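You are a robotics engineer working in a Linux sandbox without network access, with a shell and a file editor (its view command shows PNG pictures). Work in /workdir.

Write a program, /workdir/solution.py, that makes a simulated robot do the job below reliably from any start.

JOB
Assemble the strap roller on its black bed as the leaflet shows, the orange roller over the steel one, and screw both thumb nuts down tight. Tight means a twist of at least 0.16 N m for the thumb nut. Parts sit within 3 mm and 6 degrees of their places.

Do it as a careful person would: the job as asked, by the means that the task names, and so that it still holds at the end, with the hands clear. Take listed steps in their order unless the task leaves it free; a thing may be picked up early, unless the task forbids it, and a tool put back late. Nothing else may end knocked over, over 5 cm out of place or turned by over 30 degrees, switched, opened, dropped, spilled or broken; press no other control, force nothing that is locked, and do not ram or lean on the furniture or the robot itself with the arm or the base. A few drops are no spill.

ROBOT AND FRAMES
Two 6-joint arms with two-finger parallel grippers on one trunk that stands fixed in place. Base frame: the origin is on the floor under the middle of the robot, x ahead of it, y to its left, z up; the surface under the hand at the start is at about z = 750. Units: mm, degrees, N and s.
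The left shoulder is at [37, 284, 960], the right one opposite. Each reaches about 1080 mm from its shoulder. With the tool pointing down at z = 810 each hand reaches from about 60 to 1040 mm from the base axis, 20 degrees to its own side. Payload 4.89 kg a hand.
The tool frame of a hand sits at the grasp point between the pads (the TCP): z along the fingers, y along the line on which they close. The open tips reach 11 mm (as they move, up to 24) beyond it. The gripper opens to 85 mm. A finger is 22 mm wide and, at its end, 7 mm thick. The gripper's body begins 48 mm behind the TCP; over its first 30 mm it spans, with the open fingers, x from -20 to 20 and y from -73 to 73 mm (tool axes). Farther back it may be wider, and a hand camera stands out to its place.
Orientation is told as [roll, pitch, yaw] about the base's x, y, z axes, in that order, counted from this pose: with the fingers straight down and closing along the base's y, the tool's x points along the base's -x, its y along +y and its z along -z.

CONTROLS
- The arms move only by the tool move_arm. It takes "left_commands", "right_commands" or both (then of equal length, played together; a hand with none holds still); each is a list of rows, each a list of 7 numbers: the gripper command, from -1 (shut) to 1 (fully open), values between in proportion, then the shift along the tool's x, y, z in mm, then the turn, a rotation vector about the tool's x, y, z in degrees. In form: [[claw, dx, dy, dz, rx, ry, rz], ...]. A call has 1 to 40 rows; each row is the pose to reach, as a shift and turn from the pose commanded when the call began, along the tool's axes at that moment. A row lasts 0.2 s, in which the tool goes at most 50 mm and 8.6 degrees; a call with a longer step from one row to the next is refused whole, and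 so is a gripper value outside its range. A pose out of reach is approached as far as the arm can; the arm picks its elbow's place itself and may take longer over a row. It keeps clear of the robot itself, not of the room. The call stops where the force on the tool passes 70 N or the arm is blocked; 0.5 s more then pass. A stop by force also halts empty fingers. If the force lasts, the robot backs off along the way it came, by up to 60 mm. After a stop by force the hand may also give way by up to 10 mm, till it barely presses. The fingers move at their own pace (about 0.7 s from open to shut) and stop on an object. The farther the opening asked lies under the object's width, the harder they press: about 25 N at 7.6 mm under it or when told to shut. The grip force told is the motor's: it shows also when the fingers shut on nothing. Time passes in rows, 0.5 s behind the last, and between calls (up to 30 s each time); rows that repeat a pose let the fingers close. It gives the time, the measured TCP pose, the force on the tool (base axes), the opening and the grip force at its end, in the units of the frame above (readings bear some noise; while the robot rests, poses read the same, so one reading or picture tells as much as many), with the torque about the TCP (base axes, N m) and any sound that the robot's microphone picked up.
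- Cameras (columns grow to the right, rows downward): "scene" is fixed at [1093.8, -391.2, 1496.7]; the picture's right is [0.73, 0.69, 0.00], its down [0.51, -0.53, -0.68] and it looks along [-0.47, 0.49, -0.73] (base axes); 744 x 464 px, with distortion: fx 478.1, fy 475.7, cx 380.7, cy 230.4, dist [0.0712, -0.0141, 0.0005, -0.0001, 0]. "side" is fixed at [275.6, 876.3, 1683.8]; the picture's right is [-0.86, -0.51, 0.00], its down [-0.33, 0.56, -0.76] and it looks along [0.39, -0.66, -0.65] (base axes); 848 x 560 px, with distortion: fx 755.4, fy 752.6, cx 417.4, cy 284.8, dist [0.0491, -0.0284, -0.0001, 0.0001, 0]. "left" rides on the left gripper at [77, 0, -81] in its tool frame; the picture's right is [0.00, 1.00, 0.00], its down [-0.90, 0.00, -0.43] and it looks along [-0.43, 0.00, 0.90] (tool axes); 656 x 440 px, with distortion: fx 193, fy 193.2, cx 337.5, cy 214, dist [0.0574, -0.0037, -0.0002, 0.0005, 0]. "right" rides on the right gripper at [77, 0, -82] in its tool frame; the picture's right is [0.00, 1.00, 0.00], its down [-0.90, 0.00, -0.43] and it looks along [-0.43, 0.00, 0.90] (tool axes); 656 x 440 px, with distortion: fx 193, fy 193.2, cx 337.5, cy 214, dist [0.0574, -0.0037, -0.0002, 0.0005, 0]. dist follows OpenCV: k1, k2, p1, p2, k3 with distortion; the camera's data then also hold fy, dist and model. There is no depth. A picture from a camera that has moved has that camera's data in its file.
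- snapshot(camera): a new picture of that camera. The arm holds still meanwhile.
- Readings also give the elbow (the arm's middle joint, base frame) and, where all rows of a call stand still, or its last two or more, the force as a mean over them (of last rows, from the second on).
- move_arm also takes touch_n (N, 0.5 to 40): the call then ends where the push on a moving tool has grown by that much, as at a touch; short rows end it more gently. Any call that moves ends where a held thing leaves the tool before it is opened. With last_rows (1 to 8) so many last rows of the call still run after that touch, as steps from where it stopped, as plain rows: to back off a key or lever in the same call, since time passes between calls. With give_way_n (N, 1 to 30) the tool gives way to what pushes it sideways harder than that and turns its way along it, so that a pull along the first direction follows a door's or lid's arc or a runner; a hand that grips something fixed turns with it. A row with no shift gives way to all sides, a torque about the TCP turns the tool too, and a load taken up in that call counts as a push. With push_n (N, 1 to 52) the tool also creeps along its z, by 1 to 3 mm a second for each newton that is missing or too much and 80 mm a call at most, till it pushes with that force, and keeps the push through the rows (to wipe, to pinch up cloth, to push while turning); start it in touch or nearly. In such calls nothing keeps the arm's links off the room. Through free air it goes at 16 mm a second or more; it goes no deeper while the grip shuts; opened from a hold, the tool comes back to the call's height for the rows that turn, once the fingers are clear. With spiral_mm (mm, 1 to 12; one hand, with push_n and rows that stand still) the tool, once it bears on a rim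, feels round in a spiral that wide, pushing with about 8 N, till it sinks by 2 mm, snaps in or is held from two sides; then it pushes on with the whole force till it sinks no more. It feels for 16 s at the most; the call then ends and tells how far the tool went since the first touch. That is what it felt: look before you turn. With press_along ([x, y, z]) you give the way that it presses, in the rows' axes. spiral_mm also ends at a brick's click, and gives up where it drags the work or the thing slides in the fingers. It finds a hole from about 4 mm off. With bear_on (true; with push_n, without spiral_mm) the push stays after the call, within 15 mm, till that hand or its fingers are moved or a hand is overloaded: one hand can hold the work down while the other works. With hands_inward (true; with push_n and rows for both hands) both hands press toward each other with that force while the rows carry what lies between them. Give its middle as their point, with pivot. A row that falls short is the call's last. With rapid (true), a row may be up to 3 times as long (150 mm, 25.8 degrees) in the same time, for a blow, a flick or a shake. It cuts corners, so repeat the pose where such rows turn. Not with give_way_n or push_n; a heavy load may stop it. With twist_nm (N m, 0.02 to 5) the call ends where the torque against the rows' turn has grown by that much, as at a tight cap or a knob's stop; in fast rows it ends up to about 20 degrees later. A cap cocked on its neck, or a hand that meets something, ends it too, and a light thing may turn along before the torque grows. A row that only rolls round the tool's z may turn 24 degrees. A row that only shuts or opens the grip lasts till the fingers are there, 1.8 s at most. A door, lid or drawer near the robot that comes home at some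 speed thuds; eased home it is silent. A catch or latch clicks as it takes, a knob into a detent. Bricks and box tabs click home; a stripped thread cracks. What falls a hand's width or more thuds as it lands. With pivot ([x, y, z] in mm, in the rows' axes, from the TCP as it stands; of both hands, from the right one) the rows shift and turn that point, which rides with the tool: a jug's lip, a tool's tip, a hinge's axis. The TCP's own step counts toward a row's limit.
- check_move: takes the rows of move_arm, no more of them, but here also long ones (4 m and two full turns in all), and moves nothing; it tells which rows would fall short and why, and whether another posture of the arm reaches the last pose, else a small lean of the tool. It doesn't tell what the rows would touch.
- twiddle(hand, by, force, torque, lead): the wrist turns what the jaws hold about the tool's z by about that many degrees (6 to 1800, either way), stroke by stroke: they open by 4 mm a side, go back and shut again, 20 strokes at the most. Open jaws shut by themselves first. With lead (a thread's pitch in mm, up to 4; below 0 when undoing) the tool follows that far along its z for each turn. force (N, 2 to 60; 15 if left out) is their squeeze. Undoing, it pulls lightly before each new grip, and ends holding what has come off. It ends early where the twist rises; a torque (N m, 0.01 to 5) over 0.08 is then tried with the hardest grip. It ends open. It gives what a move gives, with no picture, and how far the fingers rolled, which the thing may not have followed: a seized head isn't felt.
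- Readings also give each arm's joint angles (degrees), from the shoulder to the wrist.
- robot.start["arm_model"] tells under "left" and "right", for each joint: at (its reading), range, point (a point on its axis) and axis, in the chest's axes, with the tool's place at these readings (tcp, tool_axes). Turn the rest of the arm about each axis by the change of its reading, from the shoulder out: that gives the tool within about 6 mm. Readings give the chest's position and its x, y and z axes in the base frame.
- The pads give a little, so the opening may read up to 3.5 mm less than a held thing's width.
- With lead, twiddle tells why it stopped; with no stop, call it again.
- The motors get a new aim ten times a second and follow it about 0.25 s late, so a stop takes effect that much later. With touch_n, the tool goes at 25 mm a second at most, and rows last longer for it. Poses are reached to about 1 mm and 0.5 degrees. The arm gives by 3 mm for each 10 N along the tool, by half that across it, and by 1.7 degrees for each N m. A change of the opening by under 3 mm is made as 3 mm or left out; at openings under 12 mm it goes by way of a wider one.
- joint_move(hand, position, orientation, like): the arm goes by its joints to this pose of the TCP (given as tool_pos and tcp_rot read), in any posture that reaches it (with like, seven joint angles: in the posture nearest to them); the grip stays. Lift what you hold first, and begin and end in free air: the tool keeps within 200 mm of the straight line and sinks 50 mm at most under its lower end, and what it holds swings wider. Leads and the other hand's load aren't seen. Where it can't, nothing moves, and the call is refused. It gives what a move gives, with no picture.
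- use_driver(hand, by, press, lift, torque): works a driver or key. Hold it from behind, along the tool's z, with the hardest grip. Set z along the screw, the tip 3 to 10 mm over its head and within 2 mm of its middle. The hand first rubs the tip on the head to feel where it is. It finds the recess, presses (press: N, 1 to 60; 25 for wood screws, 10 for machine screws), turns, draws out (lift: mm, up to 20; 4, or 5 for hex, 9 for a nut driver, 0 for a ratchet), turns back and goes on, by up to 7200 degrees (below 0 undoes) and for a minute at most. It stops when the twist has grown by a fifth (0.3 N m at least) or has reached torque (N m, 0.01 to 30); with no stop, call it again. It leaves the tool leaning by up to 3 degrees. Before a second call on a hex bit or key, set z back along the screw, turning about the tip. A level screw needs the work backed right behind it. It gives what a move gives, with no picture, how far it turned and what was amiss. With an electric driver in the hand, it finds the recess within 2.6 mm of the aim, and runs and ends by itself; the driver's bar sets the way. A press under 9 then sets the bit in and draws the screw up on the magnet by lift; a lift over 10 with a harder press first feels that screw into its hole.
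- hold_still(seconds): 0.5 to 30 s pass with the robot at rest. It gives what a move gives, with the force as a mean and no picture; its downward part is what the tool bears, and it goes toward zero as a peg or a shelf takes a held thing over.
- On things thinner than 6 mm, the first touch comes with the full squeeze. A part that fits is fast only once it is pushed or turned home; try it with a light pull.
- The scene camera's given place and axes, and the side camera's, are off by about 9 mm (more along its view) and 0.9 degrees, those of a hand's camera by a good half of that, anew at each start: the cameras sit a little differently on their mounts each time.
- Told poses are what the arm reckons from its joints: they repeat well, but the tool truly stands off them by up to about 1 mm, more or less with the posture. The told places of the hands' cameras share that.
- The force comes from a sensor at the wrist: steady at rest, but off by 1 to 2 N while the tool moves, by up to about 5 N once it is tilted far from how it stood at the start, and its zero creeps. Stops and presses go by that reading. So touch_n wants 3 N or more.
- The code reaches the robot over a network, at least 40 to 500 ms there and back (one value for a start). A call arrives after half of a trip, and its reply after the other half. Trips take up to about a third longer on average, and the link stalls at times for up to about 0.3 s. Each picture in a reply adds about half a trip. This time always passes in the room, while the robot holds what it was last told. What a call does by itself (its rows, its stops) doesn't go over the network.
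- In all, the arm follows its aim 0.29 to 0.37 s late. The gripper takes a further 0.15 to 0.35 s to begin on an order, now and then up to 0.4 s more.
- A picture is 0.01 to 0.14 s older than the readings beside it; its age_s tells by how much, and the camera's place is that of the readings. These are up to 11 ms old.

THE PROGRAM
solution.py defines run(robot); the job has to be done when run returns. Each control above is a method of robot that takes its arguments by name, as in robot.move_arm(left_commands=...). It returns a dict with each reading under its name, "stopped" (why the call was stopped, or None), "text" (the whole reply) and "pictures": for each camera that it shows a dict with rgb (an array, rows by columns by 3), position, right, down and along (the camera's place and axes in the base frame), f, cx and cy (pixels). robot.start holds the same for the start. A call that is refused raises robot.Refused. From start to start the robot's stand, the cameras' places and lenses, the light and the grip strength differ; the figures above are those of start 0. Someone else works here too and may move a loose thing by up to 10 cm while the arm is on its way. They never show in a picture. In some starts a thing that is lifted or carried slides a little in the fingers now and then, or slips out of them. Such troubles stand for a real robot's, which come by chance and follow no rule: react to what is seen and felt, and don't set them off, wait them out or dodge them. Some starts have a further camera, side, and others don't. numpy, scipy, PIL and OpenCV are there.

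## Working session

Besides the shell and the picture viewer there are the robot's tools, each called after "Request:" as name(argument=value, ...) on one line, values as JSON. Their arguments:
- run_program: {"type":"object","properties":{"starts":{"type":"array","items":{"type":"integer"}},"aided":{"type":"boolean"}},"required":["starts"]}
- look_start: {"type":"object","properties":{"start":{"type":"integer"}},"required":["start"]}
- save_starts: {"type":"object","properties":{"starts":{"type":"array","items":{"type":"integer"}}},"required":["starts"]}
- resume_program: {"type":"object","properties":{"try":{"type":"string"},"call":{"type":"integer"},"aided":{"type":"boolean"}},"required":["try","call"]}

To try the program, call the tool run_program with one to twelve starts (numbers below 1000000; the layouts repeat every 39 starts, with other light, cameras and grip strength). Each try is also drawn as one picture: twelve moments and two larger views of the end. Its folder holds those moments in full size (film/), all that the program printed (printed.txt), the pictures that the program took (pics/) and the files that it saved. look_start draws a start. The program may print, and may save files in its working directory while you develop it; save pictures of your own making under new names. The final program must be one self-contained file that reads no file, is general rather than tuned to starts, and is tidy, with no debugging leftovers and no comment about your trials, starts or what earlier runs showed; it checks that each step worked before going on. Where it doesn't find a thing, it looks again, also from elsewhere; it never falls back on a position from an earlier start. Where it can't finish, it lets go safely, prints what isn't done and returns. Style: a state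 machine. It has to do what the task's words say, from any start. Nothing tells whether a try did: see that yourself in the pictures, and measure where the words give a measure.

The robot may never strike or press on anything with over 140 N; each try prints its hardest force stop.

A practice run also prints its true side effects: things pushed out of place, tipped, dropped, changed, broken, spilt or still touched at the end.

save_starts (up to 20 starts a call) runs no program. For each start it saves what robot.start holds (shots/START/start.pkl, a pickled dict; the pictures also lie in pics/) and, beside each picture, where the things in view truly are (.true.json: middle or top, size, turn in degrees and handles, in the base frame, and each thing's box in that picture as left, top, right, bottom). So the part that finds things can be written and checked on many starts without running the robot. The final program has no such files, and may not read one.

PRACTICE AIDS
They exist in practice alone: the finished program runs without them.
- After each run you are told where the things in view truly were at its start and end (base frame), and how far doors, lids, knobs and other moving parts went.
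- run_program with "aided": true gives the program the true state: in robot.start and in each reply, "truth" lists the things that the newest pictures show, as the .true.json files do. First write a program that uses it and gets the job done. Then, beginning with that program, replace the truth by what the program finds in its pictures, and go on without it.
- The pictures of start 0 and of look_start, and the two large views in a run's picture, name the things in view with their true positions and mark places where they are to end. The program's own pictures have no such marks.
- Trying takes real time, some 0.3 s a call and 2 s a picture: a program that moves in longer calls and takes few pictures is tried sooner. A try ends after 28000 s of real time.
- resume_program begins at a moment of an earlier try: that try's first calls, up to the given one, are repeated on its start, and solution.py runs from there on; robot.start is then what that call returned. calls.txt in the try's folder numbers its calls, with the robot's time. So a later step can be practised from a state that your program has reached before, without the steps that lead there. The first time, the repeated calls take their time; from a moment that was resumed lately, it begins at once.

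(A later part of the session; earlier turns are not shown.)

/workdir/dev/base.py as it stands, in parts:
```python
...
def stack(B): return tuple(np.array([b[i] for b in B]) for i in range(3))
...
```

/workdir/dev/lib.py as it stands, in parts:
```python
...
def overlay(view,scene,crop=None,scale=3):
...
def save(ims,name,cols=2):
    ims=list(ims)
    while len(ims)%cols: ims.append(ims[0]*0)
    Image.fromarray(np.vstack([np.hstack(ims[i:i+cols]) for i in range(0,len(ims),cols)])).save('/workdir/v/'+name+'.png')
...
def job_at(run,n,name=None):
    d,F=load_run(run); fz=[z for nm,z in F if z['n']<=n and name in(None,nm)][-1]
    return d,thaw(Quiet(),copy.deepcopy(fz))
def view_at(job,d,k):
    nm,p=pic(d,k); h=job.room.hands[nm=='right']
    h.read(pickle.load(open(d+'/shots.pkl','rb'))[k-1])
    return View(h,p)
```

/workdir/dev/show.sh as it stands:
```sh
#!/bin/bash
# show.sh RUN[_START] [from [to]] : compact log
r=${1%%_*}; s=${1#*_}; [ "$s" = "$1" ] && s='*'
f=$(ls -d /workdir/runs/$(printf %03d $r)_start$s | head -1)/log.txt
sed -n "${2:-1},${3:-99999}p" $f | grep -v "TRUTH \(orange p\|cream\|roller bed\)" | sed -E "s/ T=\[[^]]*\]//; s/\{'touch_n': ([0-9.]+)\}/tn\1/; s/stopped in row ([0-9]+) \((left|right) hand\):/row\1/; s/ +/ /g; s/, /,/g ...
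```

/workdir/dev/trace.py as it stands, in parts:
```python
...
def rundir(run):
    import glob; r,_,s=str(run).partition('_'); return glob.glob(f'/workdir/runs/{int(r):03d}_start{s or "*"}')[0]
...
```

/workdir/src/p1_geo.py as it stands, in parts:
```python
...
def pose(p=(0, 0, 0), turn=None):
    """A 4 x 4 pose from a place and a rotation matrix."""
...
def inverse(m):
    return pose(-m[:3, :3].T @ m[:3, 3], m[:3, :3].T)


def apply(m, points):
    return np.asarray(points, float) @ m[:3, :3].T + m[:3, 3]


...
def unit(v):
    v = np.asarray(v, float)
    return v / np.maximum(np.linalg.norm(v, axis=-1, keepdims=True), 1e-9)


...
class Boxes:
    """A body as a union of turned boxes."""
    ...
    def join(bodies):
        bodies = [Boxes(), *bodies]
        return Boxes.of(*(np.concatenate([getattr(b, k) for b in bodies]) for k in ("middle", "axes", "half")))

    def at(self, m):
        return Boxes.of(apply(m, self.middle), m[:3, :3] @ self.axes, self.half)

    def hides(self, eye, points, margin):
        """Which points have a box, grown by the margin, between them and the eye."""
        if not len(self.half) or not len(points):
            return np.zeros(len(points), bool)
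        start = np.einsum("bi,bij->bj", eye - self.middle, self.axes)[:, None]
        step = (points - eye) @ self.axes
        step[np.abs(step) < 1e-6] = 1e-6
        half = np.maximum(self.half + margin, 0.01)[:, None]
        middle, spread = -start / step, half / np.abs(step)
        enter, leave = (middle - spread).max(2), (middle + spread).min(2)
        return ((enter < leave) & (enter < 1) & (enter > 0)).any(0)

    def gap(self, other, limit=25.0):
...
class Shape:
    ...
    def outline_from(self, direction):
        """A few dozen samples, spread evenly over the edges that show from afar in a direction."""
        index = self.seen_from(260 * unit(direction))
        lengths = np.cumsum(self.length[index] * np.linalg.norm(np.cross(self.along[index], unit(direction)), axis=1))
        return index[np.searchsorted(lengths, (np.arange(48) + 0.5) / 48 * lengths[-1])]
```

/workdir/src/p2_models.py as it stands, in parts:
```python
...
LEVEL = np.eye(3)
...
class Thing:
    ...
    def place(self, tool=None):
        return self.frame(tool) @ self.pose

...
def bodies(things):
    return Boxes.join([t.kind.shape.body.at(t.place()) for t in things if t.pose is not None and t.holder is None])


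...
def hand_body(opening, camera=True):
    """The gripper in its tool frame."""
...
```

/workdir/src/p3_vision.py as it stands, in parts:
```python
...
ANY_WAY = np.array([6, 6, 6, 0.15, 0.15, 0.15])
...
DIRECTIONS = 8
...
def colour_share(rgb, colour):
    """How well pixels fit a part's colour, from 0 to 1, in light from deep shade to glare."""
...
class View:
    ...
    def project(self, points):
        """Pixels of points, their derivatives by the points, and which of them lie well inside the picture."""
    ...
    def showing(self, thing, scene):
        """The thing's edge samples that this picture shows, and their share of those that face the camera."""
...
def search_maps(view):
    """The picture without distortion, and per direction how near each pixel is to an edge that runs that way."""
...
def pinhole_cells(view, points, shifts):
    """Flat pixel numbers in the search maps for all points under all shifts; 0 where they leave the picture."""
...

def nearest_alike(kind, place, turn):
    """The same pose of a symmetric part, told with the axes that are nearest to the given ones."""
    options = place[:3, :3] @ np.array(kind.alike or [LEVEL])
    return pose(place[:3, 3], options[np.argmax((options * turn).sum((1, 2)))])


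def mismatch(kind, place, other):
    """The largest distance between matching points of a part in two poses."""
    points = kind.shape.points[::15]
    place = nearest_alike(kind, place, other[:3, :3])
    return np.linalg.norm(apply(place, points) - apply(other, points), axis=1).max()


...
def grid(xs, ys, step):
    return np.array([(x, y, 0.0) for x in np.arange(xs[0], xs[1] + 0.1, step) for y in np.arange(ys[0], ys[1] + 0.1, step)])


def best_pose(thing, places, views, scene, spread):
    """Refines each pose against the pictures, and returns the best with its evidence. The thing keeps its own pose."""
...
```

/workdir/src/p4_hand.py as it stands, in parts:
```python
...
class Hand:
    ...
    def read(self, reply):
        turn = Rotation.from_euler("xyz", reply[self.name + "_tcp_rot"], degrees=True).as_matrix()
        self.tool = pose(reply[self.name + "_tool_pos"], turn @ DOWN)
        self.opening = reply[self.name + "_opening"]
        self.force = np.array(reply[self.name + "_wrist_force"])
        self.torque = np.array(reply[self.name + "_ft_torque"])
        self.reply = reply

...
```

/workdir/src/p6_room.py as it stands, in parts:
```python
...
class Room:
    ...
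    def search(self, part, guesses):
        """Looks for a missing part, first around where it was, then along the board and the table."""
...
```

```bash
cd /workdir && W=330 dev/show.sh 19_7 538 645 | grep -v "^== make_room"
```

```text
== choose [left thumb nut] #274 t=654.1
 PLAN left thumb nut left w29.0 cost 0.8 lean 0 0 seat=True target [772.7 165.66 910.61 0.03 0. 89.91] 0.1s
== approach [left thumb nut] #274 t=654.1
 #275 t=659.5 move r n=16 p=[431.1,-381.8,1101.1] r=[-0.3,0.0,0.3] F=[-0.4,0.1,-0.8] o=39.2 
 #276 t=663.9 move l n=16 p=[707.6,-30.1,858.6] r=[0.0,-0.2,-25.6] F=[0.4,1.0,-0.9] o=45.2 
 #278 pic 52 left [707.7,-29.8,858.8] [0.6,0.7,-0.7]
 best nut of 3 ev=0.70 [710.11 -30.58 783.03 -0.52 -0.09 93.71] d=[ 0.15 -0.2 -0.02 -0. -0. -0.62]
 best nut of 1 ev=0.70 [710.1 -30.58 783.03 -0.52 -0.09 93.51] d=[-0.01 0. -0. -0. -0. -0.2 ]
 #279 t=667.7 move l n=1 p=[709.3,-30.0,860.3] r=[0.0,-0.3,-26.1] F=[0.7,0.5,-0.5] o=45.2 
== grasp [left thumb nut] #279 t=667.7
 #280 t=671.7 move l n=14 tn5.0 p=[710.3,-29.8,805.3] r=[0.0,-0.3,-26.1] F=[0.3,0.4,-0.8] o=45.2 
 #281 t=673.8 move l n=2 p=[710.2,-29.9,805.6] r=[0.0,-0.3,-26.3] F=[0.5,0.7,-0.3] o=28.8 
 #282 t=676.0 move l n=5 tn15.0 p=[710.3,-30.3,830.3] r=[0.0,-0.3,-26.3] F=[0.8,-0.1,-1.6] o=28.8 
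== carry [left thumb nut] #282 t=676.0
 #283 t=681.4 move l n=21 p=[813.1,165.7,965.5] r=[0.0,-0.2,-0.3] F=[0.3,-0.3,-1.3] o=28.8 
== align [left thumb nut] #283 t=681.4
 #285 pic 53 left [813.0,165.7,965.4] [0.2,-0.2,-1.6]
 TRUTH thumb nut (813.0,166.0,942.0) -75.0 1
 best nut of 1 ev=0.74 [ -0.29 0.43 22.41 127.14 127.12 0.71] d=[-0.19 0.43 -0.16 0.11 -0.3 -0.01]
 best nut of 3 ev=0.73 [ 0.37 0.44 21.67 -127.18 -127.18 -0.17] d=[ 0.47 0.44 -0.9 0.12 0.19 0. ]
 best bed of 1 ev=0.73 [760.21 104.37 774.2 -0.02 0.05 0.11] d=[-0.35 -0.35 0.1 -0.04 0.03 0.2 ]
 #286 t=686.5 move l n=7 p=[772.3,164.9,953.7] r=[0.0,0.3,0.2] F=[1.0,0.5,-0.7] o=28.8 
 #287 t=687.9 move l n=1 p=[772.3,164.9,953.6] r=[0.1,0.3,0.2] F=[0.6,0.6,-0.7] o=28.8 
 settled err [ 0.21 -0.08 0.51 -0.05 -0.22 0.08]
== lower [left thumb nut] #287 t=687.9
 #288 t=690.5 move l n=10 tn5.0 p=[772.5,165.7,942.3] r=[0.2,0.4,-0.2] F=[1.2,0.4,0.4] o=28.0 row8 TOUCH
 height 9.21 off [ 0.46 0.73 9.21 0.05 -0.12 -0.32]
== run_down [left thumb nut] #288 t=690.5
 #289 t=693.1 move l n=7 {'twist_nm': 0.12} p=[772.5,165.7,941.8] r=[-0.2,-0.1,-149.7] F=[2.3,1.9,-2.4] o=28.0 
 #290 t=695.0 move l n=2 p=[772.5,165.3,941.9] r=[-0.2,-0.2,-149.8] F=[0.6,0.1,-0.3] o=38.0 
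 #291 t=698.8 move l n=13 p=[772.1,165.1,941.4] r=[0.2,-0.6,150.0] F=[0.7,-0.7,-0.5] o=38.0 
 #292 t=700.7 move l n=2 p=[772.5,165.5,941.9] r=[0.1,-0.4,150.0] F=[1.7,1.8,-0.3] o=29.5 
 #293 t=704.6 move l n=13 {'twist_nm': 0.12} p=[772.4,165.6,940.7] r=[-0.2,0.0,-150.3] F=[4.0,1.8,-0.2] o=29.5 
 #294 t=706.4 move l n=2 p=[772.2,165.4,940.5] r=[-0.2,0.0,-149.9] F=[0.7,0.4,0.0] o=38.5 
 #295 t=710.1 move l n=13 p=[772.4,165.0,940.4] r=[0.1,-0.3,150.0] F=[0.0,0.0,-0.3] o=38.5 
 #296 t=712.2 move l n=2 p=[772.6,165.4,940.9] r=[0.0,-0.4,149.9] F=[1.6,2.1,0.1] o=29.5 
 #297 t=716.0 move l n=13 {'twist_nm': 0.12} p=[772.7,165.7,939.9] r=[-0.2,0.1,-150.1] F=[3.0,2.1,-0.3] o=29.5 
 #298 t=717.9 move l n=2 p=[771.8,164.8,939.9] r=[-0.3,-0.4,-149.9] F=[0.6,-0.2,-0.7] o=38.8 
 #299 t=721.7 move l n=13 p=[772.2,164.9,939.6] r=[-0.2,-0.3,150.0] F=[0.2,-0.2,-0.4] o=38.8 
 #300 t=723.7 move l n=2 p=[772.2,165.1,939.7] r=[-0.2,-0.3,149.9] F=[1.5,1.9,-0.6] o=27.5 
 #301 t=728.0 move l n=13 {'twist_nm': 0.12} p=[772.4,165.4,938.8] r=[-0.4,-0.1,-150.2] F=[1.3,-0.2,-0.9] o=27.5 
 #302 t=730.0 move l n=2 p=[772.5,165.4,938.8] r=[-0.4,-0.2,-150.2] F=[0.2,0.2,-0.1] o=38.0 
 #303 t=733.7 move l n=13 p=[772.2,165.0,939.2] r=[0.2,-0.4,150.0] F=[0.9,0.2,-1.1] o=38.0 
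 #304 t=735.7 move l n=2 p=[772.5,165.5,939.3] r=[0.1,-0.4,150.0] F=[1.8,1.1,-0.2] o=29.5 
 #305 t=740.0 move l n=13 {'twist_nm': 0.12} p=[772.5,165.4,938.0] r=[-0.3,-0.1,-149.9] F=[0.1,-0.1,-0.6] o=29.5 
 #306 t=742.0 move l n=2 p=[772.4,165.4,938.0] r=[-0.3,-0.1,-149.9] F=[0.0,-0.3,-0.4] o=38.5 
 #307 t=745.7 move l n=13 p=[772.5,165.2,937.2] r=[0.1,-0.6,150.2] F=[0.4,0.1,-0.7] o=38.5 
 #308 t=747.8 move l n=2 p=[772.6,165.4,937.4] r=[0.1,-0.6,150.1] F=[0.2,1.3,-0.1] o=29.5 
 #309 t=752.0 move l n=13 {'twist_nm': 0.12} p=[772.5,165.4,936.5] r=[-0.2,-0.1,-150.1] F=[0.3,0.0,-0.1] o=29.5 
 #310 t=754.0 move l n=2 p=[772.6,165.4,936.5] r=[-0.3,-0.1,-150.1] F=[0.0,-0.1,-0.1] o=38.8 
 #311 t=757.8 move l n=13 p=[772.4,165.1,936.5] r=[0.0,-0.4,150.0] F=[0.3,-0.4,-0.4] o=38.8 
 #312 t=759.9 move l n=2 p=[772.6,165.4,936.6] r=[0.0,-0.5,149.9] F=[1.3,1.7,0.6] o=27.5 
 #313 t=761.7 move l n=3 {'twist_nm': 0.12} p=[772.6,165.4,936.4] r=[0.1,-0.5,90.2] F=[-2.1,1.4,1.6] o=27.5 
 #314 t=763.6 move l n=2 p=[772.1,164.9,936.4] r=[0.3,-0.5,90.2] F=[0.3,0.1,-0.2] o=38.0 
 #315 t=765.9 move l n=6 p=[772.3,165.1,936.0] r=[0.0,0.5,-30.0] F=[0.4,0.3,-0.4] o=38.0 
 height 2.91 off [ 0.46 0.73 9.21 0.05 -0.12 -0.32]
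== tighten [left thumb nut] #315 t=765.9
 #316 t=806.3 twid l n=0 {'by': 1556.67,'lead': 1.25,'torque': 0.26} p=[772.3,165.4,935.4] r=[0.0,0.4,-94.2] F=[0.1,0.3,-0.5] o=44.8 the twist at the wrist rose to the torque asked for
 TEXT fingers rolled: 448.0 | strokes: 5 | stopped: the twist at the wrist rose to the torque asked for
 height 2.31 off [0. 0. 2.31 0. 0. 0. ]
== release [left thumb nut] #316 t=806.3
 #317 t=808.4 move l n=2 p=[772.2,165.4,935.4] r=[0.0,0.4,-94.2] F=[0.1,-0.1,0.1] o=38.8 
 #318 t=810.8 move l n=6 p=[772.1,165.4,991.0] r=[0.0,0.4,-94.2] F=[0.1,0.1,-0.8] o=38.8 
== check [left thumb nut] #318 t=810.8
 #320 pic 54 left [772.1,165.4,990.7] [0.2,-0.1,-0.6]
 TRUTH rubber roller (772.0,104.0,855.0) 123.0 90
 TRUTH thumb nut (772.0,166.0,911.0) -72.0 0
 best bed of 1 ev=0.67 [760.54 104.09 774.05 0. 0.02 -0.1 ] d=[ 0.37 -0.31 -0.17 0.02 -0.04 -0.23]
 best nut of 3 ev=0.71 [772.71 166.03 913.15 0.28 -0.15 99.73] d=[0.53 0.55 0.16 0.29 0.03 9.6 ]
 TROUBLE Trouble('the part is not in its seat')
left thumb nut: the part is not in its seat
== recover [left thumb nut] #320 t=812.5
 #321 t=814.9 move l n=2 p=[772.1,165.4,990.7] r=[0.0,0.4,-94.2] F=[0.0,-0.1,-0.6] o=38.8 
 #322 t=817.2 move l n=6 p=[772.7,164.6,1045.5] r=[0.0,0.4,-94.2] F=[0.9,0.2,-0.7] o=38.8 
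== choose [left thumb nut] #322 t=817.2
 PLAN left thumb nut left w29.0 cost 0.8 lean 0 0 seat=True target [772.69 165.07 910.55 0.01 0.01 89.9 ] 0.1s
== approach [left thumb nut] #322 t=817.2
 #323 t=821.4 move l n=14 p=[773.0,165.3,990.1] r=[0.2,0.4,-20.3] F=[0.1,-0.4,0.1] o=44.8 
 #325 pic 55 left [773.0,165.4,990.3] [0.2,-0.6,-0.1]
 best nut of 3 ev=0.71 [772.31 166.01 913.16 0.27 -0.2 122.9 ] d=[-0.39 -0.01 0. 0.04 -0.08 23.17]
 best nut of 1 ev=0.70 [772.35 166.03 913.16 0.27 -0.2 123.1 ] d=[ 0.04 0.02 0. -0. 0. 0.2 ]
 #326 t=825.5 move l n=2 p=[773.0,165.4,990.2] r=[0.2,0.4,-27.0] F=[0.4,-0.2,-0.4] o=44.8 
== grasp [left thumb nut] #326 t=825.5
 #327 t=829.5 move l n=14 tn5.0 p=[772.5,165.8,935.2] r=[0.2,0.4,-27.0] F=[-0.4,-0.2,0.0] o=44.8 
 #328 t=831.7 move l n=2 p=[772.4,165.6,935.5] r=[0.2,0.4,-27.0] F=[0.0,-0.4,0.2] o=30.0 
== lower [left thumb nut] #328 t=831.7
 #329 t=833.2 move l n=2 tn5.0 p=[772.3,165.6,935.5] r=[0.2,0.4,-27.0] F=[0.3,0.3,4.1] o=30.0 
 height 2.61 off [-0.1 0. 2.61 0. 0. 0. ]
== run_down [left thumb nut] #329 t=833.2
 #330 t=834.5 move l n=6 {'twist_nm': 0.12} p=[772.5,165.5,935.2] r=[0.1,0.4,-28.4] F=[0.2,-0.5,-0.2] o=29.5 row2 the torque grew by the amount asked
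 #331 t=836.4 move l n=2 p=[772.5,165.5,935.2] r=[0.1,0.4,-28.1] F=[-0.6,0.0,-0.1] o=38.5 
 #332 t=837.7 move l n=1 p=[772.5,165.5,935.2] r=[0.1,0.4,-28.1] F=[-0.2,0.0,0.2] o=38.5 
 height 2.31 off [-0.1 0. 2.61 0. 0. 0. ]
== tighten [left thumb nut] #332 t=837.7
 #333 t=851.9 twid l n=0 {'by': 1385.46,'lead': 1.25,'torque': 0.26} p=[772.3,165.7,935.4] r=[0.1,0.7,-45.0] F=[0.0,0.0,-0.6] o=44.8 the twist at the wrist rose to the torque asked for
 TEXT fingers rolled: 0.0 | strokes: 2 | stopped: the twist at the wrist rose to the torque asked for
 height 2.51 off [0. 0. 2.51 0. 0. 0. ]
== release [left thumb nut] #333 t=851.9
 #334 t=853.9 move l n=2 p=[772.3,165.7,935.4] r=[0.1,0.7,-45.0] F=[0.1,0.2,-0.3] o=38.8 
 #335 t=856.2 move l n=6 p=[772.4,165.1,990.3] r=[0.1,0.7,-45.0] F=[0.3,0.1,-0.3] o=38.8 
== check [left thumb nut] #335 t=856.2
 #337 pic 56 left [772.5,165.1,990.4] [0.5,0.3,0.3]
 best bed of 1 ev=0.69 [760.62 104.58 774.05 0.01 0.02 0.05] d=[0.08 0.5 0. 0.01 0. 0.15]
 best nut of 3 ev=0.63 [772.7 166.04 913.09 0.35 -0.83 72.49] d=[ 0.5 0.25 0.03 0.45 -0.64 9.59]
 TROUBLE Trouble('the part is not in its seat')
left thumb nut: the part is not in its seat
```

```bash
cd /workdir && cat > dev/t16.py <<'E'
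exec(open('dev/lib.py').read())
import re
ims=[]
for run,line in (('19_5','right pressure pad'),('19_7','right pressure pad'),('19_7','left pressure pad'),('19_3','right pressure pad'),('19_8','right pressure pad'),('19_9','right pressure pad')):
    L=open(rundir(run)+'/log.txt').read()
    m=re.search(r'== check \['+line+r'\] #(\d+).*\n\s+#\d+ pic (\d+)',L); n,k=int(m.group(1)),int(m.group(2))
    d,job=job_at(run,n,'check'); v=view_at(job,d,k)
    u=v.project(job.part.place()[:3,3][None])[0][0].astype(int)
    c=(u[0]-55,u[1]-45,u[0]+55,u[1]+45)
    ims.append(overlay(v,[job.part] ,c,5))
save(ims,'a',3)
E
python3 dev/t16.py
```

```text
(no output)
```

View /workdir/v/a.png

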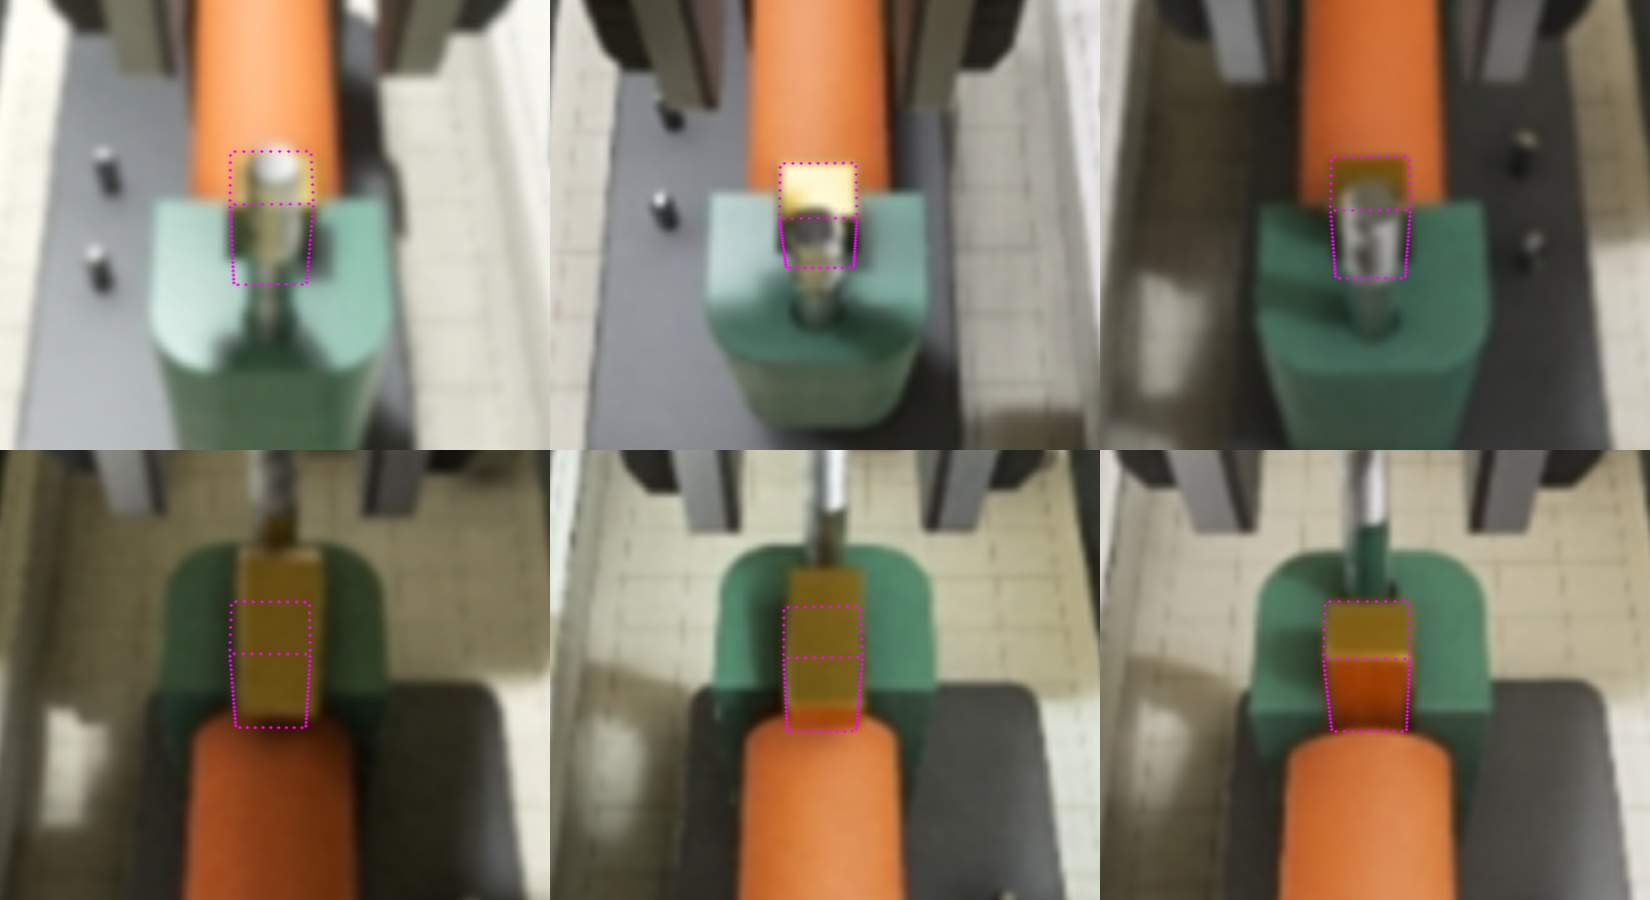

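```bash
cd /workdir && cp -r src src_v3 && python3 - <<'E'
import re
def sub(f,a,b):
    s=open(f).read(); assert s.count(a)==1,(f,a,s.count(a)); open(f,'w').write(s.replace(a,b))
sub('src/p1_geo.py','''    def hides(self, eye, points, margin):
        """Which points have a box, grown by the margin, between them and the eye."""
        if not len(self.half) or not len(points):
            return np.zeros(len(points), bool)
        start''','''    def first_hit(self, eye, points, margin=0.0):
        """At what multiple of the way from the eye to each point the first box, grown by the margin, is met."""
        start''')
sub('src/p1_geo.py','''        return ((enter < leave) & (enter < 1) & (enter > 0)).any(0)
''','''        return np.where((enter < leave) & (enter > 0), enter, np.inf).min(0, initial=np.inf)

    def hides(self, eye, points, margin):
        return self.first_hit(eye, points, margin) < 1
''')
sub('src/p3_vision.py','''def nearest_alike(kind''','''class SlantSearch:
    """Finds a part that lies at any slant, on or against known things, by many short climbs from random poses."""

    def __init__(self, kind, views, known):
        self.shape, self.random = kind.shape, np.random.default_rng(0)
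        self.maps = [(view, *self.prepare(view, kind, known)) for view in views]

    @staticmethod
    def prepare(view, kind, known):
        """Per pixel: the nearness of edges that no known thing explains, the colour's fit, and the depth in sight."""
        maps, camera = search_maps(view), view.camera
        rows, columns = view.image.shape[:2]
        pixels = np.stack(np.meshgrid(np.arange(1.5, columns, 4), np.arange(1.5, rows, 4)), -1)
        rays = np.dstack([(pixels - view.centre) / view.focal, np.ones(pixels.shape[:2])]).reshape(-1, 3)
        screens = Boxes.join([hand_body(view.opening, False).at(view.tool), bodies(known)])
        depth = screens.first_hit(camera[:3, 3], apply(camera, rays), -0.5).reshape(pixels.shape[:2])
        explained = np.zeros(rows * columns, np.uint8)
        for thing in known:
            points = apply(thing.place(), thing.kind.shape.points[view.showing(thing, known)[0]])
            explained[pinhole_cells(view, points, np.zeros((1, 3)))] = 1
        explained = cv2.dilate(explained.reshape(rows, columns), np.ones((3, 3)))
        edges = np.where(explained, np.minimum(maps["edges"], 0.35), maps["edges"]).astype(np.float32)
        for layer in edges:
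            for _ in range(6):
                layer[:] = np.maximum(layer, 0.8 * cv2.dilate(layer, np.ones((3, 3))))
        return (edges.ravel(), colour_share(maps["image"], kind.colour).astype(np.float32).ravel(),
                cv2.resize(depth.clip(0, 2000), (columns, rows), interpolation=cv2.INTER_NEAREST).ravel())

    @staticmethod
    def look_up(view, depth, local):
        """The pixel numbers of points in the camera's frame, and which of the points are in sight."""
        rows, columns = view.image.shape[:2]
        u, v = ((local[..., k] / np.maximum(local[..., 2], 10) * view.focal[k] + view.centre[k] + 0.5).astype(int) for k in (0, 1))
        inside = (u > 0) & (u < columns) & (v > 0) & (v < rows)
        cells = np.where(inside, v * columns + u, 0)
        return cells, inside & (local[..., 2] < depth[cells] + 3)

    def scores(self, turns, places):
        shape, total = self.shape, 0.0
        for view, edges, colour, depth in self.maps:
            axes, offsets = view.camera[:3, :3], places - view.camera[:3, 3]
            toward = np.round(-4 * unit((offsets[:, None] @ turns)[:, 0]))
            _, first, which = np.unique(toward @ [1, 9, 81], return_index=True, return_inverse=True)
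            index = np.array([shape.outline_from(tuple(direction)) for direction in toward[first]])[which]
            to_camera, middles = turns.transpose(0, 2, 1) @ axes, (offsets @ axes)[:, None]
            points, along = shape.points[index] @ to_camera + middles, shape.along[index] @ to_camera
            run = along[..., :2] - points[..., :2] * (along[..., 2:] / points[..., 2:])
            layer = np.round(np.arctan2(-run[..., 0], run[..., 1]) * DIRECTIONS / np.pi).astype(int) % DIRECTIONS
            cells, seen = self.look_up(view, depth, points)
            score = np.where(seen, edges[cells + layer * colour.size], 0.35).mean(1)
            cells, seen = self.look_up(view, depth + 8, 0.75 * points[:, ::2] + 0.25 * (shape.core @ to_camera[:, None] + middles[:, None])[:, 0])
            total = total + score * (0.2 + 0.8 * np.where(seen, colour[cells], 0.5).mean(1))
        return total

    def promising(self, spots):
        """The spots that show the part's colour wherever they are in sight."""
        fits, sights = 0.0, 0.0
        for view, _, colour, depth in self.maps:
            cells, seen = self.look_up(view, depth, apply(inverse(view.camera), spots))
            near = cv2.dilate(cv2.blur(colour.reshape(view.image.shape[:2]), (3, 3)), np.ones((3, 3))).ravel()
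            fits, sights = fits + near[cells] * seen, sights + seen
        return spots[(sights > 1) & (fits > 0.5 * sights)]

    def climb(self, spots, seeds=80000, rounds=18):
        """The best poses that are reached from among the spots; the best comes first."""
        spots = self.promising(spots)
        if not len(spots):
            return []
        turns, places = Rotation.random(seeds, self.random).as_matrix(), self.random.choice(spots, seeds)
        scores = np.concatenate([self.scores(turns[k:k + 4000], places[k:k + 4000]) for k in range(0, seeds, 4000)])
        arms = np.array([np.linalg.norm(np.cross(self.shape.points, axis), axis=1).max() for axis in LEVEL])
        for turn in range(rounds):
            kept = np.argsort(-scores)[:int(1200 * 0.8 ** turn)]
            turns, places, scores = turns[kept], places[kept], scores[kept]
            for _ in range(3):
                count = 4000 // len(kept)
                steps = self.random.normal(size=(count * len(kept), 6)) * self.random.uniform(0.3, 6 * 0.92 ** turn, (count * len(kept), 1))
                parents = np.tile(np.arange(len(kept)), count)
                new_turns = turns[parents] @ Rotation.from_rotvec(steps[:, 3:] / arms).as_matrix()
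                new_places = places[parents] + steps[:, :3]
                new_scores = self.scores(new_turns, new_places)
                best = new_scores.reshape(count, -1).argmax(0) * len(kept) + np.arange(len(kept))
                better = new_scores[best] > scores
                turns[better], places[better], scores[better] = (new[best[better]] for new in (new_turns, new_places, new_scores))
        self.last = np.sort(-scores)
        return [pose(places[k], turns[k]) for k in np.argsort(-scores)]


def nearest_alike(kind''')
E
cat > dev/t17.py <<'E'
exec(open('dev/lib.py').read())
import re
def first_search(run,which=0):
    L=open(rundir(run)+'/log.txt').read()
    m=list(re.finditer(r'== search \[(.*?)\] #(\d+).*\n((?:(?!==).*\n)*)',L))[which]
    ks=[int(k) for k in re.findall(r'pic (\d+)',m.group(3))]
    d,job=job_at(run,int(m.group(2)),'search'); return d,job,ks
ims=[]
for run in sys.argv[1:]:
    d,job,ks=first_search(run); views=[view_at(job,d,k) for k in ks[:2]]; rm=job.room; part=job.part
    known=[t for t in rm.things if t.pose is not None and t.holder is None]
    t=time.time(); S=SlantSearch(part.kind,views,known); t1=time.time()
    x,y,_=apply(inverse(rm.board.pose),part.last_seen[:3,3])
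    g=grid((x-130,x+130),(y-130,y+130),4); spots=apply(rm.board.pose,np.concatenate([g+z*Z for z in np.arange(-20,160,4)]))
    print(len(spots),len(S.promising(spots)))
    P=S.climb(spots); t2=time.time(); print(t1-t,t2-t1,-S.last[:10])
    ch=[]
    for p in P:
        if all(mismatch(part.kind,p,o)>4 for o in ch): ch.append(p)
    for p in ch[:8]: best_pose(part,[p],views,rm.things,ANY_WAY/3)
    sc,part.pose=best_pose(part,ch[:8],views,rm.things,ANY_WAY/3)
    for v in views:
        u=v.project(part.place()[:3,3][None])[0][0].astype(int); ims.append(overlay(v,[part],(u[0]-45,u[1]-40,u[0]+45,u[1]+40),4))
save(ims,'a',4)
E
python3 dev/t17.py 19_3 19_4 19_6 19_8
```

```text
196020 4079
0.6632299423217773 15.528017282485962 [1.39 1.39 1.39 1.39 1.39 1.39 1.39 1.39 1.39 1.39]
      best pad of 1 ev=0.55 [822.73 110.15 883.31 -13.28 158.93  59.57] 
      best pad of 1 ev=0.55 [822.73 110.15 883.31 -13.28 158.93  59.57] 
196020 999
0.5178201198577881 16.12614679336548 [1.4  1.39 1.39 1.39 1.39 1.39 1.39 1.38 1.38 1.38]
      best pad of 1 ev=0.54 [ 823.49   60.88  886.96  -81.63 -122.94  -62.97] 
      best pad of 1 ev=0.59 [824.37  61.62 885.41  34.9  -60.77 106.23] 
      best pad of 1 ev=0.58 [ 825.84   61.21  882.72 -101.76   59.78   45.6 ] 
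      best pad of 3 ev=0.59 [824.37  61.62 885.41  34.9  -60.77 106.23] 
196020 861
0.5305988788604736 15.183151245117188 [1.35 1.33 1.32 1.31 1.29 1.29 1.29 1.29 1.29 1.29]
      best pad of 1 ev=0.42 [ 823.68   13.52  883.27 -131.15   87.35  -19.58] 
      best pad of 1 ev=0.41 [824.52  13.2  882.15 -17.62 -24.97 110.77] 
      best pad of 1 ev=0.49 [820.52  14.04 887.64  26.16  -3.93 -69.33] 
      best pad of 1 ev=0.60 [822.09  10.62 882.76  -5.14 162.77  67.82] 
      best pad of 1 ev=0.53 [ 823.97   10.3   883.29 -117.84   75.21   25.68] 
      best pad of 1 ev=0.39 [825.95  11.09 881.36  50.7   33.53 -47.15] 
      best pad of 1 ev=0.40 [917.06 -76.56 858.02 136.92 -20.28  65.69] 
      best pad of 1 ev=0.53 [824.59  10.25 881.94  26.88 -46.08 107.36] 
      best pad of 8 ev=0.60 [822.09  10.62 882.76  -5.14 162.77  67.82] 
196020 1510
0.6020076274871826 16.67978000640869 [1.53 1.53 1.52 1.52 1.52 1.52 1.52 1.52 1.52 1.52]
      best pad of 1 ev=0.67 [ 774.36  111.94  878.12   22.83  102.1  -125.64] 
      best pad of 1 ev=0.67 [774.41 111.56 878.25 -23.81 129.46  97.32] 
      best pad of 1 ev=0.52 [774.3  111.7  878.47  98.35 -14.18  22.29] 
      best pad of 3 ev=0.67 [774.41 111.56 878.25 -23.81 129.46  97.32] 
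```

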